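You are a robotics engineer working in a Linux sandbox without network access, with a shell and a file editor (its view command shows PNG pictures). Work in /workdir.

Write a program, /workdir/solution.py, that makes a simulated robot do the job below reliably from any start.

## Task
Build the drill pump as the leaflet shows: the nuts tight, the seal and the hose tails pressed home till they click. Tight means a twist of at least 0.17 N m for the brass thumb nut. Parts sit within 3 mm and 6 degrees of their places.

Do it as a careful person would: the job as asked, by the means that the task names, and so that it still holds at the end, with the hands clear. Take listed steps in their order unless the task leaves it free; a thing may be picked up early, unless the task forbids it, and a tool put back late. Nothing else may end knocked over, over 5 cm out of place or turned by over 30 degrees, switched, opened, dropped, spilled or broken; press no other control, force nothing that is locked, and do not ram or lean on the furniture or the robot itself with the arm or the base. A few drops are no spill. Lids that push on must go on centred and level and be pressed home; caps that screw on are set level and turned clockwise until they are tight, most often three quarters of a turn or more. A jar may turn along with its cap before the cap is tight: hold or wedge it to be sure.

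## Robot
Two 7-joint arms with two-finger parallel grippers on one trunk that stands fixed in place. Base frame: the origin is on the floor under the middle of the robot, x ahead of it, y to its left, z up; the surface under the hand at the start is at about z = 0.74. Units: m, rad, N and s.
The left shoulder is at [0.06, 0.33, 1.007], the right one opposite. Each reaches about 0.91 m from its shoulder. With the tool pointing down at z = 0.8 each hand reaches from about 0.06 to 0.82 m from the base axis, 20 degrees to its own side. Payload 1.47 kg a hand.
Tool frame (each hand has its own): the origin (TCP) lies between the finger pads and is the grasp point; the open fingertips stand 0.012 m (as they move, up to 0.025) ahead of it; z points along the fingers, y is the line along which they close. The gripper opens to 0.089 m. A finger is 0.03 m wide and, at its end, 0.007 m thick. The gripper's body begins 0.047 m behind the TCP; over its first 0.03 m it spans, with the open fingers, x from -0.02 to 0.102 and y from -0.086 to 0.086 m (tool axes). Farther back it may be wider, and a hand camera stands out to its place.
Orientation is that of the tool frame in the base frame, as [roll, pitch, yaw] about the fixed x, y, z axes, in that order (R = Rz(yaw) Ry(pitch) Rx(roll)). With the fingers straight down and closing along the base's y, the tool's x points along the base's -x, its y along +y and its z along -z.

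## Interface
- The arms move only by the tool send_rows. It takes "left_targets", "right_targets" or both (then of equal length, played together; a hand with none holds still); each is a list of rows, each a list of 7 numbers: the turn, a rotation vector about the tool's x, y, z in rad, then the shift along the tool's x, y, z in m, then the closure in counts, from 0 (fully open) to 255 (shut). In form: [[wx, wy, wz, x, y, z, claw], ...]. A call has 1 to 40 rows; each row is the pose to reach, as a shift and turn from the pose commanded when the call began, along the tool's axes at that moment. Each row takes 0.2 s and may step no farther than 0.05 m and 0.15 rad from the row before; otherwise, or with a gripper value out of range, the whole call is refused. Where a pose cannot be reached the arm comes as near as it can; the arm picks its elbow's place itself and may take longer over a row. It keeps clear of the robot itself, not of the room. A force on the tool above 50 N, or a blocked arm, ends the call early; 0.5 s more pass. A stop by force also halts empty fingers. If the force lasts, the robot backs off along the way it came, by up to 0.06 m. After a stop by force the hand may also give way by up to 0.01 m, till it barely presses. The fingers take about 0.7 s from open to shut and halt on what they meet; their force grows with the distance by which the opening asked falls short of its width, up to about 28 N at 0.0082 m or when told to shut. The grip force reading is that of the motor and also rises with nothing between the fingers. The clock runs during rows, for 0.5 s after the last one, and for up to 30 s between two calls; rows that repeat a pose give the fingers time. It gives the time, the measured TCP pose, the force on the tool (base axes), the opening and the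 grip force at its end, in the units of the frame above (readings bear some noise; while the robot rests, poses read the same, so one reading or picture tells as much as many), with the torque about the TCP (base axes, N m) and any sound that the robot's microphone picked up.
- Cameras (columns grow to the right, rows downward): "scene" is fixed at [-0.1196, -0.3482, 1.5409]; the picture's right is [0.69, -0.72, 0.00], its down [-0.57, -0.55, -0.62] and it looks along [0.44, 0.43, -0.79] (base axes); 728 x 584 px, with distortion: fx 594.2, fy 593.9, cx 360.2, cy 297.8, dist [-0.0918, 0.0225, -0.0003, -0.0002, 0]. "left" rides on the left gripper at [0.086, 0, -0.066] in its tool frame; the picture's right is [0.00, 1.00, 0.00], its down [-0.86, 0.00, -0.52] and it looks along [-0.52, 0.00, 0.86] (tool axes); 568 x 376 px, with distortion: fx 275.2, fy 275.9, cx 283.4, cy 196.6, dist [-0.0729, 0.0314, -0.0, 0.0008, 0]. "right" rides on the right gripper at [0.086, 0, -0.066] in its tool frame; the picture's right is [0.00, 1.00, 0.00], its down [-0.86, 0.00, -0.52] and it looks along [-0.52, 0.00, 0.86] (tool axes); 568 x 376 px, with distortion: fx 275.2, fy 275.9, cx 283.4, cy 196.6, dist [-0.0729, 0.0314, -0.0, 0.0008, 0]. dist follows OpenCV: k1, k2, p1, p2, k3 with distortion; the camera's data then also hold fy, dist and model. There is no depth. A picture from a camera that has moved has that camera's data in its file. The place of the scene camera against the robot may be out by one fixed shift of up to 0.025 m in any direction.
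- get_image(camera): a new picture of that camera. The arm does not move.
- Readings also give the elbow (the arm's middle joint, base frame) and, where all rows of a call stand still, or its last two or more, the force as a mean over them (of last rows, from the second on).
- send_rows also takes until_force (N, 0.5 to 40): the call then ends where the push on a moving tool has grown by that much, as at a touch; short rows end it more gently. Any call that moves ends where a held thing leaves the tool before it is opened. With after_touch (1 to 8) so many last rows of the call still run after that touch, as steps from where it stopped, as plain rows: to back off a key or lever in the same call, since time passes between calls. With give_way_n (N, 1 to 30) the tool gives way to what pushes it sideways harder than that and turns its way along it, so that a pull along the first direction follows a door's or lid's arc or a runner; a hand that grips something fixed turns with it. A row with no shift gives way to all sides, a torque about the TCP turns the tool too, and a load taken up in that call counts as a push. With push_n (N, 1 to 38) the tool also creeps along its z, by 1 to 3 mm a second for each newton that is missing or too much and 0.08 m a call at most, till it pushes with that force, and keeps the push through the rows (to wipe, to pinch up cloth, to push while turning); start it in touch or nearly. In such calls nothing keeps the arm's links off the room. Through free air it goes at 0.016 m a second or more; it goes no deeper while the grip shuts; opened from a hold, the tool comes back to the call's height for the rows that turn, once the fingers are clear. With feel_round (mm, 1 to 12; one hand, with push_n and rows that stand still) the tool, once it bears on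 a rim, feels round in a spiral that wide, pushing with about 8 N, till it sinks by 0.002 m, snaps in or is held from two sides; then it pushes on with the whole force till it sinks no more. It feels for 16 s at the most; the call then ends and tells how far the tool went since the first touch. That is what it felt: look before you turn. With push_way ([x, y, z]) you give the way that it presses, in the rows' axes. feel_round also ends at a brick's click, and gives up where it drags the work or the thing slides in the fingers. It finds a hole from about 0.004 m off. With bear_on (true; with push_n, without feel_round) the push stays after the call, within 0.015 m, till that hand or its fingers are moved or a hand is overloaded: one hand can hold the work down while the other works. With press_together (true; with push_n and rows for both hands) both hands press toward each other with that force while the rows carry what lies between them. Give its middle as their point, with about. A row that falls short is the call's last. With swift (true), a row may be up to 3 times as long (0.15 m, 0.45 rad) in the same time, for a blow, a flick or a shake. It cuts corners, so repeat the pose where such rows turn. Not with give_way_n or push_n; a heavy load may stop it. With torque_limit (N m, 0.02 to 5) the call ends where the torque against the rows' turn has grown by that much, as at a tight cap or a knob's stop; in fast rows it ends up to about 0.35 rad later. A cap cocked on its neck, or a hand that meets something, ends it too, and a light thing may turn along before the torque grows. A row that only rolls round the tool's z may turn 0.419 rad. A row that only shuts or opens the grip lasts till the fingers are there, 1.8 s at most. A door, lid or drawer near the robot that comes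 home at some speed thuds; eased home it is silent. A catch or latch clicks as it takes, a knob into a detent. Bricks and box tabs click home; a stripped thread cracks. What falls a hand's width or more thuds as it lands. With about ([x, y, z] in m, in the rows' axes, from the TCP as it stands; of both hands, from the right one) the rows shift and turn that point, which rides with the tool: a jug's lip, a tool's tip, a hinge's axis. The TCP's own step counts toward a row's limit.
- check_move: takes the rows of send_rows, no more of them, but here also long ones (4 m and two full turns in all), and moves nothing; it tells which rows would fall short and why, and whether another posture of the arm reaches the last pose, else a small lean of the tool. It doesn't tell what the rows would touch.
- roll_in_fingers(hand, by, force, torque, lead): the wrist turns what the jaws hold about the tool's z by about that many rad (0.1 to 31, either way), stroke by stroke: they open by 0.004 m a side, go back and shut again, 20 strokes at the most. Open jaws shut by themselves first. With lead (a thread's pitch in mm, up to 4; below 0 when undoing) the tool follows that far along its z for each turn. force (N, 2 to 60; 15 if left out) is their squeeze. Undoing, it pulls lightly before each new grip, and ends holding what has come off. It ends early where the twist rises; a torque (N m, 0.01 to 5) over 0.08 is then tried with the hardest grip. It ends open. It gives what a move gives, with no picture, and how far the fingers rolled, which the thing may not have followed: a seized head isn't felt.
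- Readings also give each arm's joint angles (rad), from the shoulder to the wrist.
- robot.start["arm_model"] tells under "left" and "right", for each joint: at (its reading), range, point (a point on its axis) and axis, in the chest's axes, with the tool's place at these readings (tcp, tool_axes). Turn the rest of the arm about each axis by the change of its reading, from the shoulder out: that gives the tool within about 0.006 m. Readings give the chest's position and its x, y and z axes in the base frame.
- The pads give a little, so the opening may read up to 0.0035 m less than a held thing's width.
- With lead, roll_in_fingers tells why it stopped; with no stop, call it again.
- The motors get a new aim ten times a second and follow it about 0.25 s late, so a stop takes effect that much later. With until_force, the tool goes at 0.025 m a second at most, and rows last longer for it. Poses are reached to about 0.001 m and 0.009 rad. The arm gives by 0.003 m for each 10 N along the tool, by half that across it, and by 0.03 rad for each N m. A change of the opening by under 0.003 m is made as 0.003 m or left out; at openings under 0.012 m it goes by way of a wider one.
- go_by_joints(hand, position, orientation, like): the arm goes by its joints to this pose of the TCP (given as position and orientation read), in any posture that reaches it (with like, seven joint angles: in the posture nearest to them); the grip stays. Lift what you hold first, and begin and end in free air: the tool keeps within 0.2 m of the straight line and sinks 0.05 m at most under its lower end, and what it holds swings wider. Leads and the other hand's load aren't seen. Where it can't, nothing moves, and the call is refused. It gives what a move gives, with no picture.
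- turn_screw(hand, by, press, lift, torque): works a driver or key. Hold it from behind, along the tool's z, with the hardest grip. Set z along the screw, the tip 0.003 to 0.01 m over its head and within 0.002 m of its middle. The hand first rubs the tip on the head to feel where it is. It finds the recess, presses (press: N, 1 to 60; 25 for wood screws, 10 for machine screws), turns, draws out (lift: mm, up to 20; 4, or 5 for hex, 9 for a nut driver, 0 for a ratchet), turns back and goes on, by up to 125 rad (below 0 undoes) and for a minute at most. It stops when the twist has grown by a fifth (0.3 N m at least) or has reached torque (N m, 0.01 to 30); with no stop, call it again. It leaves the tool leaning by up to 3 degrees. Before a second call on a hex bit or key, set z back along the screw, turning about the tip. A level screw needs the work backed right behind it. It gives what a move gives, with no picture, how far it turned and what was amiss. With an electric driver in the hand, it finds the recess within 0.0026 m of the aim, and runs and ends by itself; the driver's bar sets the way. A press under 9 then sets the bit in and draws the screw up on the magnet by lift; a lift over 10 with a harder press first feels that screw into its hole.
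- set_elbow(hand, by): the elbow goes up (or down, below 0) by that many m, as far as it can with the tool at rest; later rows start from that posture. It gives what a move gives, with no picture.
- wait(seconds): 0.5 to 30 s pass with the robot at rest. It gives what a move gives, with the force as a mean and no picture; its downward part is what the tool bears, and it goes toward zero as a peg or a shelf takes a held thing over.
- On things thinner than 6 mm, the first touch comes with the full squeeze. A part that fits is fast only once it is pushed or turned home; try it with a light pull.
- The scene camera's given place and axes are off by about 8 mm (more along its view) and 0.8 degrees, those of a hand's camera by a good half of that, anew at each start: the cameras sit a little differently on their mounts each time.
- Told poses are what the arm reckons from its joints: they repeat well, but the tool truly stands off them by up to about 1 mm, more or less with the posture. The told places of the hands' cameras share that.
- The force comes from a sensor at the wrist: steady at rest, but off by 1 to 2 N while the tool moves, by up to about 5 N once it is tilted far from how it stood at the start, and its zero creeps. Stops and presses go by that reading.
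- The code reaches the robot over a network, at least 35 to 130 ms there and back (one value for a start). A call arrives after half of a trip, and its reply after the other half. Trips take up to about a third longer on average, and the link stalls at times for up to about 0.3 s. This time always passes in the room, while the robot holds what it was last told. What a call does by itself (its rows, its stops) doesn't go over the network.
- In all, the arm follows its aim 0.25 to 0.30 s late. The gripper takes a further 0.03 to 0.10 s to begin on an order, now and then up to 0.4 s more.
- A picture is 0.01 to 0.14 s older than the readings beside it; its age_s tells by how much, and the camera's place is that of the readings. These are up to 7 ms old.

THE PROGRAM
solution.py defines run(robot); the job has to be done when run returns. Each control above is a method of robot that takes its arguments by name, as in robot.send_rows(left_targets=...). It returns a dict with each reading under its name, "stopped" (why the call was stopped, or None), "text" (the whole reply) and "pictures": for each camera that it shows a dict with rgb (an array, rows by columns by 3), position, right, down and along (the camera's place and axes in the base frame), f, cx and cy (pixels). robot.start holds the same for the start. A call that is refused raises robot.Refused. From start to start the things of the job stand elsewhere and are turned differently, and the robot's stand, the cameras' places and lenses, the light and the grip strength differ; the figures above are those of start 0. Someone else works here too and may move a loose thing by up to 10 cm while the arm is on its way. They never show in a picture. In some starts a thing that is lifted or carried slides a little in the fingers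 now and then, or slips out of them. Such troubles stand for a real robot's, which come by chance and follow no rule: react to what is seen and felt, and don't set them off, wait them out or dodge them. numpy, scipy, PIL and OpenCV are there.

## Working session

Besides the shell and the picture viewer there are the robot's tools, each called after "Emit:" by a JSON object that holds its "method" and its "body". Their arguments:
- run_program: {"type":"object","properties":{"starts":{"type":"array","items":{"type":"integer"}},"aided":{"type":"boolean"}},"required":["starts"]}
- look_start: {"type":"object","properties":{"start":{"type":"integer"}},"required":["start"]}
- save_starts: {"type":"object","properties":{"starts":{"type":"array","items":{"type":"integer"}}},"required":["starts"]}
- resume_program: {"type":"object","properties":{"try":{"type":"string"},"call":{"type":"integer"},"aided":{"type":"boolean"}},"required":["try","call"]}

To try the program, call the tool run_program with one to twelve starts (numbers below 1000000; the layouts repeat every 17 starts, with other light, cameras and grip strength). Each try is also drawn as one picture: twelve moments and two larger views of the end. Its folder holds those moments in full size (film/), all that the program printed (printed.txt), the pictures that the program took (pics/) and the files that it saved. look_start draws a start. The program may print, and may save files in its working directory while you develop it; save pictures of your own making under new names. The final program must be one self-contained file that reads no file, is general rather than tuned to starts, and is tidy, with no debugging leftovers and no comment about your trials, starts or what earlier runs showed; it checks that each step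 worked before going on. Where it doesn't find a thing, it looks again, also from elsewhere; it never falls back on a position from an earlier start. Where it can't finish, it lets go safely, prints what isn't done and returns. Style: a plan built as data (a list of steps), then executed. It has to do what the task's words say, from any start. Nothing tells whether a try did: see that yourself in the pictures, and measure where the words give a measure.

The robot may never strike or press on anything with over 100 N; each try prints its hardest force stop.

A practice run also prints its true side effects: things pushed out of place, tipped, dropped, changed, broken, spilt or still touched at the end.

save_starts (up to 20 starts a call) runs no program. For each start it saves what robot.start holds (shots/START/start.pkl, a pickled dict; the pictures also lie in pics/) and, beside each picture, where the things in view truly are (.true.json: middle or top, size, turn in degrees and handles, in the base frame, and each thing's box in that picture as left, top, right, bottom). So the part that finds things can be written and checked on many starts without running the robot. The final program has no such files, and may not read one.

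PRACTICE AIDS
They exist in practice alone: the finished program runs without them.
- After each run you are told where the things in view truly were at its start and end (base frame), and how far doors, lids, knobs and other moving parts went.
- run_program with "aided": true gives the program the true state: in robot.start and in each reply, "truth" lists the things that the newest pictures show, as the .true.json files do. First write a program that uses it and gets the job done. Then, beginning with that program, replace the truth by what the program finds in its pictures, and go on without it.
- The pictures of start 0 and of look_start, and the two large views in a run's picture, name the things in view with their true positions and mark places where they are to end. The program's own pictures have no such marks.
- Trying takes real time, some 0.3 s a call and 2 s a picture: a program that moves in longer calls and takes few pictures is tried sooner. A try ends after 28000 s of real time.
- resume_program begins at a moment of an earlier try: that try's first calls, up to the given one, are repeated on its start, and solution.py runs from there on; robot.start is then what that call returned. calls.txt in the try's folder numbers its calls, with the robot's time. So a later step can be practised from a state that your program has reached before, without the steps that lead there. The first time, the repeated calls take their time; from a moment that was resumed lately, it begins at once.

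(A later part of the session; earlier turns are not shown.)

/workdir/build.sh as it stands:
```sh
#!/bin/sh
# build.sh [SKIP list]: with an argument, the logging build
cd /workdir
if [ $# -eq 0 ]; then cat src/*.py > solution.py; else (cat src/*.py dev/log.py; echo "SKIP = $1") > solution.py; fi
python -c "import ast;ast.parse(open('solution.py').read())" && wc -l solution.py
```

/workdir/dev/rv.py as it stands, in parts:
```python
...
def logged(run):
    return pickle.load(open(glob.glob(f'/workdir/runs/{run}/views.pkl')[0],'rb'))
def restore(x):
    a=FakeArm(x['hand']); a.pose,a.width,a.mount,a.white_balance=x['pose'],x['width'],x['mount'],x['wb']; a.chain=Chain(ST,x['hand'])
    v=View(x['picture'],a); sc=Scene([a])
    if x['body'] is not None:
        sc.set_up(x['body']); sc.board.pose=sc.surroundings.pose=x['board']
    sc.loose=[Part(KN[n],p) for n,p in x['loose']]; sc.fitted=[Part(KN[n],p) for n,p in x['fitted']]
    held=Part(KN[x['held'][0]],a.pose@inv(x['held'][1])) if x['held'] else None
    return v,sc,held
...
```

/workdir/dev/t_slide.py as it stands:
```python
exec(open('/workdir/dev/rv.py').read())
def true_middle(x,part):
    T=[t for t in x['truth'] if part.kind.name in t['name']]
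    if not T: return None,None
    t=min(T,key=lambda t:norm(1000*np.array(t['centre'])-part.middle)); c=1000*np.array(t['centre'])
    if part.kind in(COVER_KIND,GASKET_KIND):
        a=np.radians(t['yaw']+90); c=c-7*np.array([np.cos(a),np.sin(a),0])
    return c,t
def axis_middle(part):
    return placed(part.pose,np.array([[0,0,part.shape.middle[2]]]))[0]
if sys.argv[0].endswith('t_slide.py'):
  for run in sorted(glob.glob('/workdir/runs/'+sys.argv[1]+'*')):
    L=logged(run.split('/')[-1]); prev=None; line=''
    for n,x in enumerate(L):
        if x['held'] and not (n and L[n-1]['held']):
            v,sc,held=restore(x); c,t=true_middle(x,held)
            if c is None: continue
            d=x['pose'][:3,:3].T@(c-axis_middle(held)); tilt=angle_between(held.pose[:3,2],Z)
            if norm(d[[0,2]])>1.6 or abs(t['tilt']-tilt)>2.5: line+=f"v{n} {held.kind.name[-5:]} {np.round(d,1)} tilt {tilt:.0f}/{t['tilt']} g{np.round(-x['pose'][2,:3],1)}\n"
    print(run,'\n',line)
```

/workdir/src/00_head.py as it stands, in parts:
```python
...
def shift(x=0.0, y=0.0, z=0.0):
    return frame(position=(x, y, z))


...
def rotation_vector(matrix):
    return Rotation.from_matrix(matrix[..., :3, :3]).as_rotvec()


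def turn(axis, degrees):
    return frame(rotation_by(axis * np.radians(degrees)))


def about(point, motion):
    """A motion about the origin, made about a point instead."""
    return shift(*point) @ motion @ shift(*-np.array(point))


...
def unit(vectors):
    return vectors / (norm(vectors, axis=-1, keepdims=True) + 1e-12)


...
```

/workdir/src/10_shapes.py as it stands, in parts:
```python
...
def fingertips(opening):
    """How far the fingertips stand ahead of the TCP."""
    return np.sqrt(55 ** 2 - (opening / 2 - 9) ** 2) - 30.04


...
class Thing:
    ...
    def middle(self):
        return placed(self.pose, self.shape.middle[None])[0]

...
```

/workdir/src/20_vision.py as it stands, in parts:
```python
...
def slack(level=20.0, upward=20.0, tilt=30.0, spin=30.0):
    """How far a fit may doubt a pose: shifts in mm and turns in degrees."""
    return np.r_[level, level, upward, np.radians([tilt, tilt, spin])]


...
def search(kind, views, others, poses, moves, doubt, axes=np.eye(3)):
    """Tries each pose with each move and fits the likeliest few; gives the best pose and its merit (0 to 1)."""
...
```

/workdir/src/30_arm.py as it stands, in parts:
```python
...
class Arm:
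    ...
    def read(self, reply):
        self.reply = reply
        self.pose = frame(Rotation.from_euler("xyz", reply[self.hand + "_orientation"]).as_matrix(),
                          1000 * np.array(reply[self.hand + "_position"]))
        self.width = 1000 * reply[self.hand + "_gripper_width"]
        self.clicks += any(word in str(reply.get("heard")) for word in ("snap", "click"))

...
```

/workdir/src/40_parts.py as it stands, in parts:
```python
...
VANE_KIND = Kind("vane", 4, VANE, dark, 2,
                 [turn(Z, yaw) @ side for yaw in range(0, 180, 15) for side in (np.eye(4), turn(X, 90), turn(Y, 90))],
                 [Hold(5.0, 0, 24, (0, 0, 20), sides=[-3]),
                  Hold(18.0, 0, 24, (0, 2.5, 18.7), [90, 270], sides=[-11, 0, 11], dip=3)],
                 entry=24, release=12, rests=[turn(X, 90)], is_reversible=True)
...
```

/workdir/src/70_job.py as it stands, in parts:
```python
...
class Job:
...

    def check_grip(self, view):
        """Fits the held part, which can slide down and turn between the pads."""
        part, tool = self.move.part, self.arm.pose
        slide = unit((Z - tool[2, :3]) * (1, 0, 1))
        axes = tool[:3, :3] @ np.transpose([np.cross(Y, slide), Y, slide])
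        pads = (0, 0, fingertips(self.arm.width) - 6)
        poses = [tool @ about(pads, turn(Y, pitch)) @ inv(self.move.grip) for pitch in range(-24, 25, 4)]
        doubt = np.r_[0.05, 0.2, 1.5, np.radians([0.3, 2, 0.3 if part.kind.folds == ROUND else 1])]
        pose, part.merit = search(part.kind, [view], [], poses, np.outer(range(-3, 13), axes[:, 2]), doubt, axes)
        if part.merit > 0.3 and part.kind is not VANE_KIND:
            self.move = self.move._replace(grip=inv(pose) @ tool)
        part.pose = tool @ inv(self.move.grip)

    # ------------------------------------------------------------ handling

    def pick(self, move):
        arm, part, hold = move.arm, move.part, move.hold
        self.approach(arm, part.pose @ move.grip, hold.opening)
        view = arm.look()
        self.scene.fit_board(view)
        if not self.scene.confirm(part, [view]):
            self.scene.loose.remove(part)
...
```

```bash
cd /workdir && (OMP_NUM_THREADS=1 timeout 550 python dev/t_plan.py 18 19 20 21 22 23 24 25 > /tmp/p1.txt 2>&1 & OMP_NUM_THREADS=1 timeout 550 python dev/t_plan.py 26 27 28 29 30 31 32 33 34 > /tmp/p2.txt 2>&1; wait; cat /tmp/p1.txt /tmp/p2.txt)
```

```text
rotor [(216, 4)]; cover [(56, 3)]; gasket [(8, 3)]; seal [(321, 24)]; hose tail [(188, 24)]; thumb nut [(376, 24)]; vane [(65, 4), (440, 4)]; [1256, 1134]
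1 nut l 11.5 t15/r0>t15/r0 REST; tail l 5.1 t14/r0>t0/r0 REST; tail l 14.5 t15/r15>t0/r0 REST;  46s
2 tail l 14.9 t15/r15>t0/r0 REST;  22s
3 tail r 17.7 t15/r15>t15/r0 REST;  24s
4  16s
5 tail l 9.3 t29/r0>t60/r0;  18s
6 tail l 11.2 t32/r15>t60/r0;  22s
7  16s
8 tail r 15.9 t15/r15>t15/r0 REST;  21s
rotor [(216, 4)]; cover [(56, 3)]; gasket [(8, 3)]; seal [(321, 24)]; hose tail [(188, 24)]; thumb nut [(376, 24)]; vane [(65, 4), (440, 4)]; [1256, 1134]
9 vane r 9.1 t0/r0>t0/r0; nut l 12.6 t16/r0>t15/r0 REST; tail l 11.5 t1/r0>t0/r0 REST;  27s
10 nut l 12.0 t1/r0>t0/r0 REST;  24s
11 tail r 13.4 t11/r0>t0/r0 REST;  22s
12 tail l 11.5 t12/r0>t0/r0 REST; tail l 13.3 t2/r0>t15/r0 REST;  36s
13  17s
14 vane r 9.2 t0/r0>t0/r0; tail l 9.7 t29/r0>t60/r0;  18s
15 tail l 11.7 t0/r0>t0/r0 REST;  22s
16 tail l 13.1 t15/r0>t15/r0 REST; tail l 15.1 t21/r15>t15/r0 REST;  33s
0 nut r 10.8 t1/r0>t0/r0 REST; nut l 16.7 t15/r15>t0/r0 REST; tail l 10.3 t32/r15>t60/r0;  39s
```

```bash
cd /workdir && cat > dev/t_grip2.py <<'EOF'
exec(open('/workdir/dev/t_slide.py').read())
def both(part,tool,width,grip,view):
    slide = unit((Z - tool[2, :3]) * (1, 0, 1))
    axes = tool[:3, :3] @ np.transpose([np.cross(Y, slide), Y, slide])
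    pads = (0, 0, fingertips(width) - 6)
    doubt = np.r_[0.2, 0.2, 0.5, np.radians([0.3, 0.3, 0.3])]
    p0,m0=search(part.kind,[view],[],[tool@inv(grip)],np.outer([0,1],axes[:,2]),doubt,axes)
    p1,m1=search(part.kind,[view],[],[tool@inv(grip)],np.outer(range(-2,13),axes[:,2]),doubt,axes)
    poses = [tool @ about(pads, turn(Y, pitch)) @ inv(grip) for pitch in range(-24, 25, 4)]
    p2,m2=search(part.kind,[view],[],poses,np.outer(range(-2,13),axes[:,2]),doubt,axes)
    return (p0,m0),(p1,m1),(p2,m2),axes,pads
for run in sorted(glob.glob('/workdir/runs/'+sys.argv[1]+'*')):
    L=logged(run.split('/')[-1])
    for n,x in enumerate(L):
        if x['held'] and not (n and L[n-1]['held']) and x['held'][0]!='vane':
            v,sc,held=restore(x); c,t=true_middle(x,held)
            if c is None: continue
            tool=x['pose']; R=tool[:3,:3].T; P=held.pose; line=f"{run[-2:]} {n} {held.kind.name[-5:]} {np.round((R@(c-axis_middle(held)))[[0,2]],1)}"
            for dz,dp in ((0,0),(-4,0),(-3,10)):
                grip=inv(about((0,0,fingertips(x['width'])-6),turn(Y,dp))@shift(z=dz)@inv(x['held'][1]))
                *res,axes,pads=both(held,tool,x['width'],grip,v); line+=' |'
                for p,m in res:
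                    d=R@(p[:3,3]+p[:3,2]*held.shape.middle[2]-axis_middle(held)); line+=' %.2f(%.0f,%.0f)'%(m,d[2],np.degrees(R@rotation_vector(p@inv(P)))[1])
            print(line)
EOF
OMP_NUM_THREADS=1 python dev/t_grip2.py 025 2>&1 | tail -50
```

```text
13 23 rotor [-0.4  0.9] | 0.43(1,-0) 0.43(1,-0) 0.43(2,-4) | 0.25(-2,-0) 0.42(0,-0) 0.44(0,-4) | 0.18(-3,10) 0.19(1,10) 0.49(0,-2)
13 38 asket [-1.2  1. ] | 0.63(-0,0) 0.63(-1,0) 0.63(-1,0) | 0.64(-1,0) 0.63(-1,0) 0.64(-0,0) | 0.22(-2,10) 0.25(1,10) 0.58(-1,1)
13 41 cover [-1.2  0.7] | 0.54(0,0) 0.54(0,0) 0.54(0,0) | 0.54(-0,-0) 0.54(0,0) 0.54(0,0) | 0.14(-3,10) 0.19(2,10) 0.44(-0,-2)
13 44 b nut [0.5 0.5] | 0.48(-0,-0) 0.48(-0,-0) 0.48(-0,-0) | 0.13(-2,-0) 0.48(-0,-0) 0.48(-0,-0) | 0.15(-1,10) 0.19(1,10) 0.48(-0,-2)
13 47 b nut [-0.9  1. ] | 0.45(1,-0) 0.45(1,-0) 0.45(1,-0) | 0.21(-3,-0) 0.38(1,0) 0.38(1,0) | 0.26(-4,10) 0.24(-0,10) 0.44(0,-2)
13 50 b nut [-0.1 -0.3] | 0.58(-0,-0) 0.56(-1,-0) 0.56(-1,-0) | 0.45(-2,-0) 0.59(-1,-0) 0.59(-1,-0) | 0.27(-2,10) 0.23(-1,10) 0.58(-1,-2)
13 53 seal [1.5 0.2] | 0.34(-0,-0) 0.30(-0,0) 0.34(-0,-4) | 0.13(-2,-0) 0.30(-0,0) 0.31(-1,-4) | 0.13(-2,10) 0.13(-2,10) 0.37(0,-2)
13 58  tail [-1.1  0.5] | 0.33(0,-0) 0.33(0,-0) 0.35(-2,-4) | 0.19(-3,-0) 0.22(6,0) 0.35(-1,-8) | 0.17(-0,10) 0.25(10,10) 0.29(0,-6)
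13 73  tail [ 0.6 -0.2] | 0.40(1,-0) 0.40(1,-0) 0.44(5,-20) | 0.31(-2,-0) 0.32(-1,-0) 0.35(2,-16) | 0.29(-4,10) 0.35(-2,10) 0.40(0,-6)
13 77  tail [-1.   0.3] | 0.24(1,0) 0.24(1,0) 0.24(1,0) | 0.04(-3,0) 0.24(1,0) 0.32(0,-0) | 0.06(1,10) 0.22(5,10) 0.32(-0,-2)
13 89  tail [0.8 2. ] | 0.31(1,-0) 0.25(3,0) 0.33(-1,-4) | 0.10(-3,-0) 0.31(6,-0) 0.32(4,-4) | 0.11(-1,10) 0.15(9,10) 0.30(2,-6)
13 135  tail [0.7 1.2] | 0.53(1,-0) 0.53(1,-0) 0.62(1,-4) | 0.21(-3,-0) 0.37(-0,0) 0.49(0,-4) | 0.15(-3,10) 0.22(-2,10) 0.53(1,-6)
14 22 rotor [ 0.2 -0.7] | 0.61(-0,-0) 0.61(-0,-0) 0.61(-0,-0) | 0.61(-2,-0) 0.58(-1,-0) 0.58(-1,-0) | 0.21(-2,10) 0.26(-1,10) 0.64(-1,-2)
14 61 asket [-0.9  0.7] | 0.47(-0,0) 0.46(-1,0) 0.46(-1,0) | 0.24(-3,-0) 0.46(-1,0) 0.46(-1,0) | 0.17(-2,10) 0.17(1,10) 0.42(-1,2)
14 75 cover [-0.3  3.8] | 0.57(2,0) 0.57(2,0) 0.57(2,0) | 0.16(-5,0) 0.57(2,0) 0.59(2,0) | 0.11(-3,10) 0.11(-3,10) 0.47(1,-2)
14 78 b nut [ 0.7 -0.4] | 0.48(-0,-0) 0.48(-0,-0) 0.48(-0,-0) | 0.46(-2,-0) 0.49(-1,-0) 0.49(-1,-0) | 0.23(-2,10) 0.29(-1,10) 0.47(-1,-2)
14 81 b nut [ 1.5 -0.4] | 0.34(-0,0) 0.34(-0,0) 0.34(-0,0) | 0.09(-4,0) 0.29(-0,0) 0.31(-1,-4) | 0.22(-2,10) 0.18(1,10) 0.30(-0,-2)
14 84 b nut [ 0.5 -0. ] | 0.36(-1,0) 0.40(-1,-0) 0.40(-1,-0) | 0.32(-2,-0) 0.42(-1,0) 0.42(-1,0) | 0.19(-2,10) 0.19(-2,10) 0.38(-1,-2)
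14 87 seal [-0.2  0.5] | 0.33(-1,0) 0.42(-2,0) 0.44(-2,4) | 0.38(-2,-0) 0.45(-2,-0) 0.45(-2,-0) | 0.23(-2,10) 0.23(-2,10) 0.43(-2,2)
14 92  tail [0.3 1.6] | 0.39(0,-0) 0.39(0,-0) 0.39(0,-0) | 0.23(-2,-0) 0.36(-1,0) 0.41(-0,-4) | 0.29(-3,10) 0.31(-2,10) 0.40(-0,-2)
14 104  tail [-0.4  0.6] | 0.23(-1,0) 0.39(-2,-0) 0.39(-2,-0) | 0.38(-3,-0) 0.25(-1,0) 0.35(-2,-4) | 0.19(-4,10) 0.19(-5,10) 0.35(-2,-2)
14 108  tail [0.1 0.8] | 0.48(-0,-0) 0.48(-0,-0) 0.52(1,-4) | 0.36(-2,-0) 0.43(-1,0) 0.47(-1,-4) | 0.28(-3,10) 0.27(-2,10) 0.50(-0,-6)
t4 22 rotor [0.7 0.6] | 0.48(0,-0) 0.48(0,-0) 0.49(1,-4) | 0.46(-2,-0) 0.45(-1,-0) 0.48(-1,-4) | 0.21(-2,10) 0.12(-6,10) 0.55(-1,-2)
t4 72 asket [-0.9  0.7] | 0.51(-1,0) 0.51(-1,0) 0.51(-1,0) | 0.24(-3,-0) 0.52(-1,0) 0.52(-1,0) | 0.20(-2,10) 0.16(1,10) 0.42(-1,1)
t4 75 cover [0.6 0.4] | 0.38(-0,0) 0.38(-0,0) 0.38(-0,0) | 0.11(-2,0) 0.30(0,-0) 0.30(0,-0) | 0.10(-1,10) 0.11(-1,10) 0.23(1,-2)
t4 78 b nut [-0.6  0.7] | 0.38(-0,0) 0.38(-0,0) 0.38(0,-4) | 0.09(-2,-0) 0.38(-0,0) 0.38(-0,-4) | 0.15(-1,10) 0.20(2,10) 0.37(-0,-2)
t4 92 b nut [0.6 0.1] | 0.50(-1,0) 0.45(-1,-0) 0.45(-1,-0) | 0.43(-2,-0) 0.43(-1,0) 0.43(-1,0) | 0.25(-2,10) 0.25(-2,10) 0.48(-1,-2)
t4 106 b nut [-1.   1.6] | 0.48(-0,0) 0.48(-0,0) 0.49(-0,4) | 0.32(-2,-0) 0.41(-1,0) 0.47(-1,4) | 0.33(-1,10) 0.31(-1,10) 0.48(-1,2)
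t4 109 seal [-0.2  0.1] | 0.37(-0,0) 0.37(-0,0) 0.37(-0,0) | 0.24(-1,-0) 0.39(-1,0) 0.39(-1,0) | 0.10(-3,10) 0.20(1,10) 0.33(-0,-2)
t4 113  tail [-0.4  2.2] | 0.49(0,0) 0.49(0,0) 0.54(2,-8) | 0.20(-2,-0) 0.42(-1,0) 0.46(-0,-4) | 0.19(-3,10) 0.26(-2,10) 0.53(1,-10)
t5 12 rotor [0.3 1.5] | 0.64(1,0) 0.64(1,0) 0.64(1,0) | 0.19(-2,0) 0.56(1,0) 0.56(1,0) | 0.28(-1,10) 0.28(-1,10) 0.53(2,-2)
t5 47 asket [0.3 1. ] | 0.67(-0,0) 0.67(-0,0) 0.67(-0,0) | 0.33(-3,-0) 0.67(-0,0) 0.67(-0,0) | 0.16(-2,10) 0.23(1,10) 0.47(-1,1)
t5 50 cover [0.5 0.5] | 0.37(-1,0) 0.37(-1,0) 0.37(-1,0) | 0.36(-1,0) 0.37(-1,0) 0.37(-1,0) | 0.07(-1,10) 0.08(0,10) 0.28(-1,-2)
t5 63 b nut [0.5 1. ] | 0.34(-0,0) 0.39(-1,0) 0.39(-1,0) | 0.21(-2,-0) 0.34(-0,0) 0.35(-1,4) | 0.31(-2,10) 0.29(-1,10) 0.35(-1,-2)
t5 66 b nut [0.7 0.7] | 0.54(-0,-0) 0.54(-0,-0) 0.54(-0,-0) | 0.18(-4,0) 0.54(-1,-0) 0.54(-1,-0) | 0.22(-2,10) 0.21(-1,10) 0.48(-1,-2)
t5 69 b nut [0.3 0.9] | 0.41(-0,-0) 0.41(-0,-0) 0.42(-1,-4) | 0.13(-4,0) 0.41(-1,-0) 0.41(-1,-0) | 0.24(-2,10) 0.15(-1,10) 0.46(-1,-2)
t5 83 seal [0.3 0.3] | 0.19(-1,0) 0.36(-2,0) 0.36(-2,0) | 0.33(-3,0) 0.32(-2,0) 0.32(-2,0) | 0.15(-2,10) 0.26(-0,10) 0.34(-3,-2)
t5 87  tail [0.2 0.8] | 0.47(0,-0) 0.47(0,-0) 0.50(1,-4) | 0.39(-3,-0) 0.39(-2,-0) 0.43(-1,-4) | 0.34(-5,10) 0.34(-5,10) 0.53(-1,-6)
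t5 91  tail [-0.4  1.2] | 0.52(1,0) 0.52(1,0) 0.52(1,0) | 0.31(-3,0) 0.39(1,-0) 0.49(1,-0) | 0.17(-5,10) 0.18(-1,10) 0.43(1,-2)
t5 93  tail [-0.3  1.4] | 0.66(-0,0) 0.66(-0,0) 0.66(-0,0) | 0.47(-2,-0) 0.33(-1,0) 0.60(-1,-4) | 0.19(-3,10) 0.19(-3,10) 0.58(-0,-6)
```

```bash
cd /workdir && python - <<'EOF'
p='src/70_job.py'; s=open(p).read()
a=s.index('    def check_grip'); b=s.index('    # ------------------------------------------------------------ handling')
s=s[:a]+'''    def check_grip(self, view):
        """Notes if the held part has clearly slid down or turned between the pads."""
        part, tool = self.move.part, self.arm.pose
        slide = unit((Z - tool[2, :3]) * (1, 0, 1))
        axes = tool[:3, :3] @ np.transpose([np.cross(Y, slide), Y, slide])
        pads = (0, 0, fingertips(self.arm.width) - 6)

        def best(pitches, slides):
            poses = [tool @ about(pads, turn(Y, pitch)) @ inv(self.move.grip) for pitch in pitches]
            return search(part.kind, [view], [], poses, np.outer(slides, axes[:, 2]), slack(0.2, 0.5, 0.3, 0.3), axes)

        (_, part.merit), (pose, merit) = best([0], [0, 1]), best(range(-24, 25, 4), range(-2, 13))
        if merit > max(0.3, part.merit + 0.12) and part.kind is not VANE_KIND:
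            self.move, part.merit = self.move._replace(grip=inv(pose) @ tool), merit
        part.pose = tool @ inv(self.move.grip)

'''+s[b:]
open(p,'w').write(s)
EOF
./build.sh "[]"
```

```text
1633 solution.py
```

Emit:
{"method": "run_program", "body": {"starts": [4,13,5,14,0,9], "aided": true}}

```text
start 4: the program crashed; ended at 239 s after 120 calls; force stops 0; side effects: none; picture: runs/026_start4/film.png
truly, at the start (base frame, m): pump rotor middle [0.532, 0.072, 0.791], turned -107.0 degrees; pump vane middle [0.29, 0.32, 0.764], turned 0.0 degrees; pump vane middle [0.29, 0.275, 0.764], turned 0.0 degrees; pump vane middle [0.29, 0.23, 0.764], turned 0.0 degrees; pump vane middle [0.29, 0.185, 0.764], turned 0.0 degrees; pump gasket middle [0.477, -0.135, 0.763], turned -90.0 degrees; pump cover middle [0.512, 0.269, 0.763], turned -105.0 degrees; brass thumb nut middle [0.554, -0.032, 0.761], turned 151.0 degrees; brass thumb nut middle [0.295, 0.089, 0.761], turned 75.0 degrees; brass thumb nut middle [0.209, -0.157, 0.751], turned 89.0 degrees; shaft seal middle [0.356, 0.354, 0.758], turned -142.0 degrees; hose tail middle [0.321, -0.039, 0.764], turned 87.0 degrees; hose tail middle [0.385, -0.108, 0.764], turned 36.0 degrees; blue work t-shirt middle [0.449, 0.506, 0.79], its own corners (two of the hem, then the upper outer ends) [[0.406, 0.408, 0.746], [0.425, 0.44, 0.745], [0.489, 0.41, 0.774], [0.474, 0.41, 0.748]], the middle of its top edge [0.47, 0.565, 0.822], 12% lying open; grey laundry tub middle [0.455, 0.51, 0.782], turned -90.0 degrees; pump body middle [0.426, 0.07, 0.784], turned -90.0 degrees
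truly, at the end (base frame, m): pump rotor middle [0.426, 0.07, 0.798], turned -176.0 degrees; pump vane middle [0.428, 0.048, 0.78], turned -86.0 degrees; pump vane middle [0.405, 0.068, 0.78], turned -176.0 degrees; pump vane middle [0.445, 0.071, 0.78], turned 3.0 degrees; pump vane middle [0.425, 0.089, 0.78], turned 96.0 degrees; pump gasket middle [0.477, -0.135, 0.763], turned -90.0 degrees; pump cover middle [0.512, 0.269, 0.763], turned -105.0 degrees; brass thumb nut middle [0.554, -0.032, 0.761], turned 151.0 degrees; brass thumb nut middle [0.295, 0.089, 0.761], turned 75.0 degrees; shaft seal middle [0.356, 0.354, 0.758], turned -142.0 degrees; hose tail middle [0.327, -0.041, 0.765], turned -2.0 degrees; hose tail middle [0.384, -0.107, 0.764], turned 125.0 degrees; pump body middle [0.427, 0.07, 0.784], turned -90.0 degrees; pump parts board middle [0.39, 0.07, 0.753], turned -90.0 degrees; chalk reel middle [0.495, -0.316, 0.794], turned -78.0 degrees; earplug box middle [0.375, -0.315, 0.791], turned -98.0 degrees
real 272
Traceback (most recent call last):
  File "solution.py", line 1631, in run
    try: _run(robot)
         ~~~~^^^^^^^
  File "solution.py", line 1538, in run
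    if not job.do(step):
           ~~~~~~^^^^^^
  File "solution.py", line 1612, in g
    try: r = f(self, *a)
             ~^^^^^^^^^^
  File "solution.py", line 1506, in do
    step.action(self, step)
    ~~~~~~~~~~~^^^^^^^^^^^^
  File "solution.py", line 1612, in g
    try: r = f(self, *a)
             ~^^^^^^^^^^
  File "solution.py", line 1441, in put_in
    self.pick(next_move(self.scene, step.kind, self.seat_of(step), self.arm, self.shunned))
              ~~~~~~~~~^^^^^^^^^^^^^^^^^^^^^^^^^^^^^^^^^^^^^^^^^^^^^^^^^^^^^^^^^^^^^^^^^^^
  File "solution.py", line 1196, in next_move
    move = min(move, *(planner.move_towards(seat) for planner in planners), key=cost_of)
  File "solution.py", line 1196, in <genexpr>
    move = min(move, *(planner.move_towards(seat) for planner in planners), key=cost_of)
                       ~~~~~~~~~~~~~~~~~~~~^^^^^^
  File "solution.py", line 1168, in move_towards
    return min(moves, key=cost_of)
ValueError: min() iterable argument is empty

start 13: the program ran to its end; ended at 956 s after 597 calls; force stops 0; side effects: none; picture: runs/026_start13/film.png
truly, at the start (base frame, m): pump rotor middle [0.544, 0.237, 0.791], turned 136.0 degrees; pump vane middle [0.39, 0.32, 0.764], turned 0.0 degrees; pump vane middle [0.39, 0.275, 0.764], turned 0.0 degrees; pump vane middle [0.39, 0.23, 0.764], turned 0.0 degrees; pump vane middle [0.39, 0.185, 0.764], turned 0.0 degrees; pump gasket middle [0.577, -0.135, 0.763], turned -90.0 degrees; pump cover middle [0.658, 0.179, 0.763], turned 171.0 degrees; brass thumb nut middle [0.365, 0.121, 0.761], turned 143.0 degrees; brass thumb nut middle [0.396, -0.063, 0.761], turned 5.0 degrees; brass thumb nut middle [0.416, 0.035, 0.761], turned -60.0 degrees;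 shaft seal middle [0.328, 0.272, 0.758], turned 93.0 degrees; hose tail middle [0.358, 0.073, 0.764], turned 43.0 degrees; hose tail middle [0.491, -0.13, 0.764], turned 53.0 degrees; pump body middle [0.526, 0.07, 0.784], turned -90.0 degrees; pump parts board middle [0.49, 0.07, 0.753], turned -90.0 degrees; earplug box middle [0.475, -0.315, 0.791], turned -98.0 degrees
truly, at the end (base frame, m): pump rotor middle [0.522, 0.09, 0.798], turned -173.0 degrees; pump vane middle [0.524, 0.071, 0.78], turned 97.0 degrees; pump vane middle [0.501, 0.088, 0.78], turned 7.0 degrees; pump vane middle [0.519, 0.113, 0.78], turned -85.0 degrees; pump gasket middle [0.358, -0.137, 0.753], turned 150.0 degrees; pump cover middle [0.659, 0.179, 0.762], turned 170.0 degrees; brass thumb nut middle [0.365, 0.121, 0.761], turned 143.0 degrees; brass thumb nut middle [0.396, -0.063, 0.761], turned 5.0 degrees; brass thumb nut middle [0.416, 0.035, 0.761], turned -60.0 degrees; shaft seal middle [0.328, 0.272, 0.758], turned 93.0 degrees; hose tail middle [0.36, 0.065, 0.765], turned -28.0 degrees; hose tail middle [0.496, -0.137, 0.765], turned -13.0 degrees
lay the gasket on: no grip on the gasket can be reached
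lay the gasket on: the left arm did not get through: stopped in row 5 (left hand): the held thing left the tool; the commanded pose is now the measured one
lay the gasket on: the gasket cannot be brought to its seat
lay the gasket on: no grip on the gasket can be reached
lay the gasket on: the right arm did not get through: stopped in row 6 (right hand): the held thing left the tool; the commanded pose is now the measured one
lay the gasket on: the gasket is not where it was
Not done: lay the gasket on; set the cover on; set nut 1 on its stud; tighten nut 1; set nut 2 on its stud; tighten nut 2; set nut 3 on its stud; tighten nut 3; set the seal on the shaft; press the seal home; set hose tail 1 into its port; press hose tail 1 home; set hose tail 2 into its port; press hose tail 2 home; take the hands away.
real 1078

start 5: the program ran to its end; ended at 1030 s after 624 calls; force stops 0; side effects: none; picture: runs/026_start5/film.png
truly, at the start (base frame, m): pump rotor middle [0.37, 0.167, 0.791], turned -170.0 degrees; pump vane middle [0.29, 0.22, 0.764], turned 0.0 degrees; pump vane middle [0.29, 0.175, 0.764], turned 0.0 degrees; pump vane middle [0.29, 0.13, 0.764], turned 0.0 degrees; pump vane middle [0.29, 0.085, 0.764], turned 0.0 degrees; pump gasket middle [0.477, -0.235, 0.763], turned -90.0 degrees; pump cover middle [0.541, 0.2, 0.763], turned -123.0 degrees; brass thumb nut middle [0.549, -0.076, 0.761], turned -44.0 degrees; brass thumb nut middle [0.272, 0.015, 0.761], turned -105.0 degrees; brass thumb nut middle [0.278, -0.029, 0.761], turned -62.0 degrees; shaft seal middle [0.531, 0.022, 0.758], turned 141.0 degrees; hose tail middle [0.546, -0.136, 0.764], turned 117.0 degrees; hose tail middle [0.28, -0.14, 0.764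], turned 47.0 degrees; pump body middle [0.426, -0.03, 0.784], turned -90.0 degrees; pump parts board middle [0.39, -0.03, 0.753], turned -90.0 degrees; blue work t-shirt middle [0.449, 0.407, 0.79], its own corners (two of the hem, then the upper outer ends) [[0.406, 0.308, 0.746], [0.424, 0.34, 0.745], [0.489, 0.31, 0.774], [0.474, 0.31, 0.748]], the middle of its top edge [0.47, 0.466, 0.822], 12% lying open
truly, at the end (base frame, m): pump rotor middle [0.421, -0.023, 0.798], turned -92.0 degrees; pump vane middle [0.42, -0.044, 0.78], turned -92.0 degrees; pump vane middle [0.441, -0.024, 0.78], turned -2.0 degrees; pump vane middle [0.422, -0.001, 0.78], turned 89.0 degrees; pump vane middle [0.4, -0.022, 0.78], turned 179.0 degrees; pump gasket middle [0.256, -0.25, 0.753], turned 31.0 degrees; pump cover middle [0.541, 0.2, 0.763], turned -123.0 degrees; brass thumb nut middle [0.549, -0.076, 0.761], turned -44.0 degrees; brass thumb nut middle [0.272, 0.015, 0.761], turned -105.0 degrees; brass thumb nut middle [0.278, -0.029, 0.761], turned -62.0 degrees; shaft seal middle [0.531, 0.022, 0.758], turned 141.0 degrees; hose tail middle [0.713, -0.097, 0.752], turned 16.0 degrees; hose tail middle [0.28, -0.149, 0.765], turned -42.0 degrees
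lay the gasket on: no grip on the gasket can be reached
lay the gasket on: no grip on the gasket can be reached
lay the gasket on: the gasket cannot be brought to its seat
lay the gasket on: no grip on the gasket can be reached
lay the gasket on: no grip on the gasket can be reached
lay the gasket on: the gasket cannot be brought to its seat
Not done: lay the gasket on; set the cover on; set nut 1 on its stud; tighten nut 1; set nut 2 on its stud; tighten nut 2; set nut 3 on its stud; tighten nut 3; set the seal on the shaft; press the seal home; set hose tail 1 into its port; press hose tail 1 home; set hose tail 2 into its port; press hose tail 2 home; take the hands away.
real 1137

start 14: the program crashed; ended at 470 s after 253 calls; force stops 0; side effects: none; picture: runs/026_start14/film.png
truly, at the start (base frame, m): pump rotor middle [0.425, 0.22, 0.796], turned -90.0 degrees; pump vane middle [0.34, 0.32, 0.764], turned 0.0 degrees; pump vane middle [0.34, 0.275, 0.764], turned 0.0 degrees; pump vane middle [0.34, 0.23, 0.764], turned 0.0 degrees; pump vane middle [0.34, 0.185, 0.764], turned 0.0 degrees; pump gasket middle [0.527, -0.135, 0.763], turned -90.0 degrees; pump cover middle [0.572, 0.32, 0.763], turned -169.0 degrees; brass thumb nut middle [0.279, -0.029, 0.761], turned 3.0 degrees; brass thumb nut middle [0.289, 0.067, 0.761], turned -161.0 degrees; brass thumb nut middle [0.352, 0.04, 0.761], turned 118.0 degrees; shaft seal middle [0.28, 0.232, 0.758], turned -165.0 degrees; hose tail middle [0.313, -0.174, 0.764], turned 146.0 degrees; hose tail middle [0.579, 0.073, 0.764], turned 113.0 degrees; pump body middle [0.476, 0.07, 0.784], turned -90.0 degrees; pump parts board middle [0.44, 0.07, 0.753], turned -90.0 degrees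; blue work t-shirt middle [0.499, 0.506, 0.79], its own corners (two of the hem, then the upper outer ends) [[0.456, 0.408, 0.746], [0.475, 0.44, 0.745], [0.539, 0.41, 0.774], [0.524, 0.41, 0.748]], the middle of its top edge [0.52, 0.565, 0.822], 12% lying open
truly, at the end (base frame, m): pump rotor middle [0.475, 0.07, 0.798], turned -179.0 degrees; pump vane middle [0.475, 0.05, 0.78], turned 90.0 degrees; pump vane middle [0.454, 0.07, 0.78], turned -1.0 degrees; pump vane middle [0.475, 0.091, 0.78], turned 92.0 degrees; pump vane middle [0.494, 0.071, 0.78], turned -1.0 degrees; pump gasket middle [0.527, -0.135, 0.763], turned -90.0 degrees; pump cover middle [0.572, 0.32, 0.763], turned -169.0 degrees; brass thumb nut middle [0.279, -0.029, 0.761], turned 3.0 degrees; brass thumb nut middle [0.289, 0.067, 0.761], turned -161.0 degrees; brass thumb nut middle [0.352, 0.04, 0.761], turned 118.0 degrees; shaft seal middle [0.28, 0.232, 0.758], turned -165.0 degrees; hose tail middle [0.311, -0.18, 0.765], turned -125.0 degrees; hose tail middle [0.574, 0.07, 0.765], turned -157.0 degrees; pump body middle [0.476, 0.07, 0.784], turned -90.0 degrees; pump parts board middle [0.44, 0.07, 0.753], turned -90.0 degrees; drill pump leaflet middle [0.809, 0.055, 0.873], turned -97.0 degrees
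slide vane 1 into its slot: the right arm did not get through: stopped in row 5 (right hand): the held thing left the tool; the commanded pose is now the measured one
slide vane 3 into its slot: the vane is not where it was
slide vane 3 into its slot: the vane is not where it was
slide vane 3 into its slot: the vane is not where it was
real 450
Traceback (most recent call last):
  File "solution.py", line 1631, in run
    try: _run(robot)
         ~~~~^^^^^^^
  File "solution.py", line 1538, in run
    if not job.do(step):
           ~~~~~~^^^^^^
  File "solution.py", line 1612, in g
    try: r = f(self, *a)
             ~^^^^^^^^^^
  File "solution.py", line 1506, in do
    step.action(self, step)
    ~~~~~~~~~~~^^^^^^^^^^^^
  File "solution.py", line 1612, in g
    try: r = f(self, *a)
             ~^^^^^^^^^^
  File "solution.py", line 1441, in put_in
    self.pick(next_move(self.scene, step.kind, self.seat_of(step), self.arm, self.shunned))
              ~~~~~~~~~^^^^^^^^^^^^^^^^^^^^^^^^^^^^^^^^^^^^^^^^^^^^^^^^^^^^^^^^^^^^^^^^^^^
  File "solution.py", line 1196, in next_move
    move = min(move, *(planner.move_towards(seat) for planner in planners), key=cost_of)
  File "solution.py", line 1196, in <genexpr>
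    move = min(move, *(planner.move_towards(seat) for planner in planners), key=cost_of)
                       ~~~~~~~~~~~~~~~~~~~~^^^^^^
  File "solution.py", line 1168, in move_towards
    return min(moves, key=cost_of)
ValueError: min() iterable argument is empty

start 0: the program ran to its end; ended at 1019 s after 606 calls; force stops 0; side effects: none; picture: runs/026_start0/film.png
truly, at the start (base frame, m): pump rotor middle [0.277, -0.025, 0.791], turned 117.0 degrees; pump vane middle [0.29, 0.27, 0.764], turned 0.0 degrees; pump vane middle [0.29, 0.225, 0.764], turned 0.0 degrees; pump vane middle [0.29, 0.18, 0.764], turned 0.0 degrees; pump vane middle [0.29, 0.135, 0.764], turned 0.0 degrees; pump gasket middle [0.477, -0.185, 0.763], turned -90.0 degrees; pump cover middle [0.541, 0.209, 0.763], turned 65.0 degrees; brass thumb nut middle [0.54, -0.031, 0.761], turned 85.0 degrees; brass thumb nut middle [0.581, 0.014, 0.751], turned 97.0 degrees; brass thumb nut middle [0.209, -0.246, 0.751], turned 98.0 degrees; shaft seal middle [0.554, 0.09, 0.758], turned 69.0 degrees; hose tail middle [0.541, -0.075, 0.764], turned 17.0 degrees; hose tail middle [0.298, -0.172, 0.764], turned -110.0 degrees; pump body middle [0.426, 0.02, 0.784], turned -90.0 degrees; pump parts board middle [0.39, 0.02, 0.753], turned -90.0 degrees; chalk reel middle [0.495, -0.366, 0.794], turned -78.0 degrees
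truly, at the end (base frame, m): pump rotor middle [0.425, 0.021, 0.798], turned 91.0 degrees; pump vane middle [0.425, -0.001, 0.78], turned -89.0 degrees; pump vane middle [0.444, 0.021, 0.78], turned 0.0 degrees; pump vane middle [0.425, 0.043, 0.78], turned 91.0 degrees; pump vane middle [0.403, 0.02, 0.78], turned 179.0 degrees; pump gasket middle [0.267, 0.005, 0.753], turned -90.0 degrees; pump cover middle [0.541, 0.209, 0.763], turned 65.0 degrees; brass thumb nut middle [0.54, -0.031, 0.761], turned 85.0 degrees; brass thumb nut middle [0.581, 0.014, 0.751], turned 97.0 degrees; brass thumb nut middle [0.209, -0.246, 0.751], turned 98.0 degrees; shaft seal middle [0.554, 0.09, 0.758], turned 69.0 degrees; hose tail middle [0.294, -0.165, 0.765], turned 160.0 degrees
lay the gasket on: the gasket cannot be brought to its seat
lay the gasket on: no grip on the gasket can be reached
lay the gasket on: no grip on the gasket can be reached
lay the gasket on: no grip on the gasket can be reached
lay the gasket on: no grip on the gasket can be reached
lay the gasket on: no grip on the gasket can be reached
Not done: lay the gasket on; set the cover on; set nut 1 on its stud; tighten nut 1; set nut 2 on its stud; tighten nut 2; set nut 3 on its stud; tighten nut 3; set the seal on the shaft; press the seal home; set hose tail 1 into its port; press hose tail 1 home; set hose tail 2 into its port; press hose tail 2 home; take the hands away.
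real 1061

start 9: the program crashed; ended at 239 s after 124 calls; force stops 0; side effects: none; picture: runs/026_start9/film.png
truly, at the start (base frame, m): pump rotor middle [0.345, 0.131, 0.791], turned 165.0 degrees; pump vane middle [0.29, 0.17, 0.764], turned 0.0 degrees; pump vane middle [0.29, 0.125, 0.764], turned 0.0 degrees; pump vane middle [0.29, 0.08, 0.764], turned 0.0 degrees; pump vane middle [0.29, 0.035, 0.764], turned 0.0 degrees; pump gasket middle [0.477, -0.285, 0.763], turned -90.0 degrees; pump cover middle [0.499, 0.113, 0.763], turned 78.0 degrees; brass thumb nut middle [0.21, -0.254, 0.751], turned 95.0 degrees; brass thumb nut middle [0.52, -0.074, 0.761], turned 4.0 degrees; brass thumb nut middle [0.526, -0.181, 0.761], turned 51.0 degrees; shaft seal middle [0.284, -0.034, 0.758], turned -137.0 degrees; hose tail middle [0.3, -0.141, 0.765], turned -72.0 degrees; hose tail middle [0.292, -0.255, 0.765], turned -23.0 degrees; pump body middle [0.426, -0.08, 0.784], turned -90.0 degrees; pump parts board middle [0.39, -0.08, 0.753], turned -90.0 degrees; blue work t-shirt middle [0.449, 0.357, 0.79], its own corners (two of the hem, then the upper outer ends) [[0.406, 0.258, 0.746], [0.424, 0.29, 0.745], [0.489, 0.26, 0.774], [0.474, 0.26, 0.748]], the middle of its top edge [0.47, 0.416, 0.822], 12% lying open
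truly, at the end (base frame, m): pump rotor middle [0.425, -0.08, 0.798], turned -91.0 degrees; pump vane middle [0.444, -0.081, 0.78], turned 179.0 degrees; pump vane middle [0.426, -0.058, 0.78], turned 90.0 degrees; pump vane middle [0.405, -0.079, 0.78], turned 178.0 degrees; pump vane middle [0.425, -0.101, 0.78], turned -89.0 degrees; pump gasket middle [0.477, -0.285, 0.763], turned -90.0 degrees; pump cover middle [0.499, 0.113, 0.763], turned 78.0 degrees; brass thumb nut middle [0.21, -0.254, 0.751], turned 95.0 degrees; brass thumb nut middle [0.52, -0.074, 0.761], turned 4.0 degrees; brass thumb nut middle [0.526, -0.181, 0.761], turned 51.0 degrees; shaft seal middle [0.284, -0.034, 0.758], turned -137.0 degrees; hose tail middle [0.301, -0.141, 0.765], turned -72.0 degrees; hose tail middle [0.292, -0.254, 0.765], turned -23.0 degrees; pump body middle [0.426, -0.08, 0.784], turned -90.0 degrees; pump parts board middle [0.39, -0.08, 0.753], turned -90.0 degrees; drill pump leaflet middle [0.79, -0.1, 0.873], turned -94.0 degrees
real 290
Traceback (most recent call last):
  File "solution.py", line 1631, in run
    try: _run(robot)
         ~~~~^^^^^^^
  File "solution.py", line 1538, in run
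    if not job.do(step):
           ~~~~~~^^^^^^
  File "solution.py", line 1612, in g
    try: r = f(self, *a)
             ~^^^^^^^^^^
  File "solution.py", line 1506, in do
    step.action(self, step)
    ~~~~~~~~~~~^^^^^^^^^^^^
  File "solution.py", line 1612, in g
    try: r = f(self, *a)
             ~^^^^^^^^^^
  File "solution.py", line 1441, in put_in
    self.pick(next_move(self.scene, step.kind, self.seat_of(step), self.arm, self.shunned))
              ~~~~~~~~~^^^^^^^^^^^^^^^^^^^^^^^^^^^^^^^^^^^^^^^^^^^^^^^^^^^^^^^^^^^^^^^^^^^
  File "solution.py", line 1196, in next_move
    move = min(move, *(planner.move_towards(seat) for planner in planners), key=cost_of)
  File "solution.py", line 1196, in <genexpr>
    move = min(move, *(planner.move_towards(seat) for planner in planners), key=cost_of)
                       ~~~~~~~~~~~~~~~~~~~~^^^^^^
  File "solution.py", line 1168, in move_towards
    return min(moves, key=cost_of)
ValueError: min() iterable argument is empty
```

```bash
cd /workdir && tail -5 runs/026_start4/log.txt; echo; sed -n '/lay the gasket/,$p' runs/026_start0/log.txt | cut -c1-200 | head -50; echo; cat dev/data.py
```

```text
   v24 confirm pump body True m0.77 moved[-0.1, 0.5, -0.8][0.0, -0.1, -0.0] err[-0.1, 0.1, 0.5]
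   v24 confirm rotor True m0.52 moved[1.9, -2.1, 1.0][-0.1, 0.1, -0.9] err[0.1, -2.3, 3.6]
   let go at [428.1, 48.0, 783.0] tilt0.1 yaw-85.8 w4.9
   v25 confirm rotor True m0.43 moved[-0.1, -0.2, -0.2][0.0, -0.0, -0.4] err[-0.0, -2.6, 3.5]
== lay the gasket on (t239, real 271, v26)

== lay the gasket on (t237, real 277, v26)
  pick gasket right cost45.3 final=False part [470.6, -185.2, 761.3] tilt0.0 yaw0.1 tooltilt 0>0
   v26 confirm gasket True m0.74 moved[-0.3, -0.2, 0.8][0.0, 0.0, 0.0] err[0.3, -0.4, 0.6]
   t251 r until3 at [489.3, -153.1, 786.5] w18.8 F[-0.7, 0.2, 0.9] j3 -0.38 FORCE
   v27 grip m0.60 slid[0.0, 0.0, 0.0][-0.0, 0.0, -0.0] err[0.7, -0.4, -0.6]
   let go at [261.0, 4.0, 751.7] tilt0.0 yaw0.2 w10.6
  pick gasket right cost45.4 final=False part [261.0, 4.0, 751.7] tilt0.0 yaw0.2 tooltilt 0>0
   v28 confirm gasket True m0.71 moved[-0.5, -0.6, 0.1][-0.0, 0.0, -0.0] err[-0.6, -0.6, 0.3]
   t279 r until3 at [278.7, 35.9, 777.0] w18.5 F[0.1, 0.1, 0.5] j3 0.124 FORCE
   v29 grip m0.34 slid[0.0, 0.0, 0.0][-0.0, -0.0, 0.0] err[1.0, 0.1, -1.2]
   let go at [262.3, 3.8, 751.8] tilt0.5 yaw0.0 w10.6
  pick gasket right cost45.4 final=False part [262.3, 3.8, 751.8] tilt0.5 yaw0.0 tooltilt 1>0
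   v30 confirm gasket True m0.74 moved[-0.5, -0.7, 0.2][0.4, 0.4, -1.3] err[-0.3, -1.0, 0.4]
   t308 r until3 at [281.2, 35.8, 776.9] w18.5 F[-0.3, 0.6, 0.6] j3 -0.012 FORCE
   v31 grip m0.56 slid[0.0, 0.0, 0.0][-0.0, -0.0, 0.0] err[1.2, -1.3, -0.1]
   t318 r until3 at [278.2, 37.1, 777.4] w10.6 F[0.1, 0.7, 0.7] j3 0.0 FORCE
   let go at [259.4, 4.1, 751.9] tilt0.2 yaw-0.0 w10.6
  pick gasket right cost45.4 final=False part [259.4, 4.1, 751.9] tilt0.2 yaw-0.0 tooltilt 0>0
   v32 confirm gasket True m0.72 moved[-1.1, 0.6, -0.1][-0.1, -0.1, -1.0] err[0.3, -0.5, 0.3]
   t338 r until3 at [277.4, 36.8, 776.8] w18.5 F[0.0, 0.3, 0.5] j3 0.127 FORCE
   v33 grip m0.62 slid[0.0, 0.0, 0.0][0.0, 0.0, -0.0] err[0.9, -0.1, -0.0]
   let go at [260.2, 4.7, 751.5] tilt0.1 yaw0.2 w10.6
  pick gasket right cost45.4 final=False part [260.2, 4.7, 751.5] tilt0.1 yaw0.2 tooltilt 0>0
   v34 confirm gasket True m0.72 moved[-0.8, -0.4, 0.1][0.0, -0.0, -0.5] err[-0.5, -0.8, 0.2]
   t363 r until3 at [278.0, 36.4, 776.8] w18.2 F[-0.2, 0.2, 0.7] j3 0.157 FORCE
   v35 grip m0.39 slid[0.0, 0.0, 0.0][-0.0, 0.0, 0.0] err[0.5, 0.6, -0.2]
   let go at [259.8, 4.6, 751.4] tilt0.2 yaw-0.0 w10.6
  pick gasket right cost45.4 final=False part [259.8, 4.6, 751.4] tilt0.2 yaw-0.0 tooltilt 0>0
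   v36 confirm gasket True m0.74 moved[-0.8, -0.5, 0.5][0.1, -0.2, -0.9] err[0.0, -0.1, 0.4]
   t392 r until3 at [278.6, 35.9, 776.6] w18.5 F[-0.2, 0.3, 1.0] j3 0.017 FORCE
   v37 grip m0.58 slid[0.0, 0.0, 0.0][0.0, -0.0, -0.0] err[0.4, -0.3, 0.0]
   t404 r until3 at [278.7, 37.3, 776.9] w10.6 F[-0.1, 0.9, 2.0] j3 0.024 FORCE
   let go at [259.6, 5.3, 751.6] tilt0.1 yaw-0.2 w10.6
   TROUBLE in put_in the gasket cannot be brought to its seat
   v38 seat gasket None err[165.1, 15.0, 40.4]
   stock [425.1, 20.1, 751.9] tilt0.1 yaw0.1 [] missing []
  pick gasket left cost45.4 final=False part [259.7, 4.6, 751.7] tilt0.0 yaw0.2 tooltilt 0>0
   v48 confirm gasket True m0.72 moved[-0.8, 0.0, -0.1][-0.0, -0.0, -0.0] err[-1.2, -0.3, 0.2]
   t461 l until3 at [277.7, -27.9, 777.4] w18.8 F[0.3, -0.3, 0.5] j3 0.229 FORCE
   v49 grip m0.56 slid[0.0, 0.0, 0.0][-0.0, -0.0, -0.0] err[-0.3, -0.0, -1.4]
   let go at [260.8, 5.0, 751.4] tilt0.1 yaw0.1 w10.6
  pick gasket left cost45.4 final=False part [260.8, 5.0, 751.4] tilt0.1 yaw0.1 tooltilt 0>0
   v50 confirm gasket True m0.72 moved[-0.7, -0.7, 0.1][0.1, -0.1, 1.0] err[-0.9, -0.6, 0.0]
   t483 l until3 at [278.9, -28.4, 777.1] w18.5 F[0.4, -0.2, 0.0] j3 0.251 FORCE
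   v51 grip m0.44 slid[0.0, 0.0, 0.0][0.0, 0.0, 0.0] err[0.6, -0.6, -0.4]
   let go at [260.5, 4.2, 751.1] tilt0.2 yaw0.1 w10.6
  pick gasket left cost45.4 final=False part [260.5, 4.2, 751.1] tilt0.2 yaw0.1 tooltilt 0>0
   v52 confirm gasket True m0.76 moved[0.0, 0.2, 0.5][0.2, 0.1, 1.1] err[-0.5, 0.6, 0.1]
   t514 l until3 at [279.5, -27.8, 777.2] w18.5 F[0.2, -0.4, 0.6] j3 0.208 FORCE
   v53 grip m0.69 slid[0.0, 0.0, 0.0][-0.0, -0.0, 0.0] err[-0.2, -0.4, -0.6]

import pickle,glob,json,sys,time,os
for f in sorted(glob.glob('/workdir/src/*.py')): exec(compile(open(f).read(),f,'exec'))
from PIL import Image
class FakeArm:
    def __init__(s,h): s.hand=h; s.mount=np.eye(4); s.white_balance=np.ones(3)
def load(start):
    d=glob.glob(f'/workdir/runs/0[12][019]_start{start}/data.pkl')[0]; D=pickle.load(open(d,'rb'))
    arms={h:FakeArm(h) for h in('left','right')}; V=[]; T=[]
    for x in D:
        a=arms[x['hand']]; a.pose=x['pose']; a.width=x['width']; v=View(x['picture'],a); v.tag=x['tag']; V.append(v)
        for t in x['truth'] or []:
            if 'centre' in t and not any(u['name']==t['name'] and norm(np.subtract(u['centre'],t['centre']))<.015 for u in T): T.append(t)
    return arms,V,T
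def draw(view,things,others=(),zoom=1,half=None,centre=None):
    img=view.picture['rgb']; c=np.array([284,188.]) if centre is None else view.pixels(np.array([centre],float))[0]
    hs=np.array([284,188]) if half is None else np.array([half,half])
    M=np.array([[zoom,0,zoom*(hs[0]-c[0])],[0,zoom,zoom*(hs[1]-c[1])]],float); im=cv2.warpAffine(img,M,tuple(int(x) for x in 2*hs*zoom),flags=cv2.INTER_CUBIC)
    for t in things:
        _,px,n=view.outline(t,[o for o in list(things)+list(others) if o is not t]); off,cl=view.nearest_edges(px,n,1.5)
        for p,o,k in zip(px@M[:,:2].T+M[:,2],off,cl): cv2.circle(im,(int(p[0]*16),int(p[1]*16)),14,(255,0,255) if abs(o)<.8 and k>.5 else (0,255,255),-1,cv2.LINE_AA,4)
    return im
def sheet(ims,cols,out='/workdir/v/a.png'):
    ims=list(ims)
    while len(ims)%cols: ims.append(ims[0]*0)
    Image.fromarray(np.vstack([np.hstack(ims[i:i+cols]) for i in range(0,len(ims),cols)])).save(out)
ST=pickle.load(open('/workdir/shots/0/start.pkl','rb'))
def scene_of(s,loose=True):
    arms,V,T=load(s); b,bo,m,L=pickle.load(open(f'/workdir/dev/found{s}.pkl','rb'))
    for h,a in arms.items(): a.chain=Chain(ST,h); a.mount,a.white_balance=m[h]; a.side=1 if h=='left' else -1
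    sc=Scene(list(arms.values())); sc.set_up(b); sc.board.pose=sc.surroundings.pose=bo
    if loose: sc.loose=[Part([k for k in KINDS if k.name==n][0],p) for n,p in L]
    return sc,V,T
```

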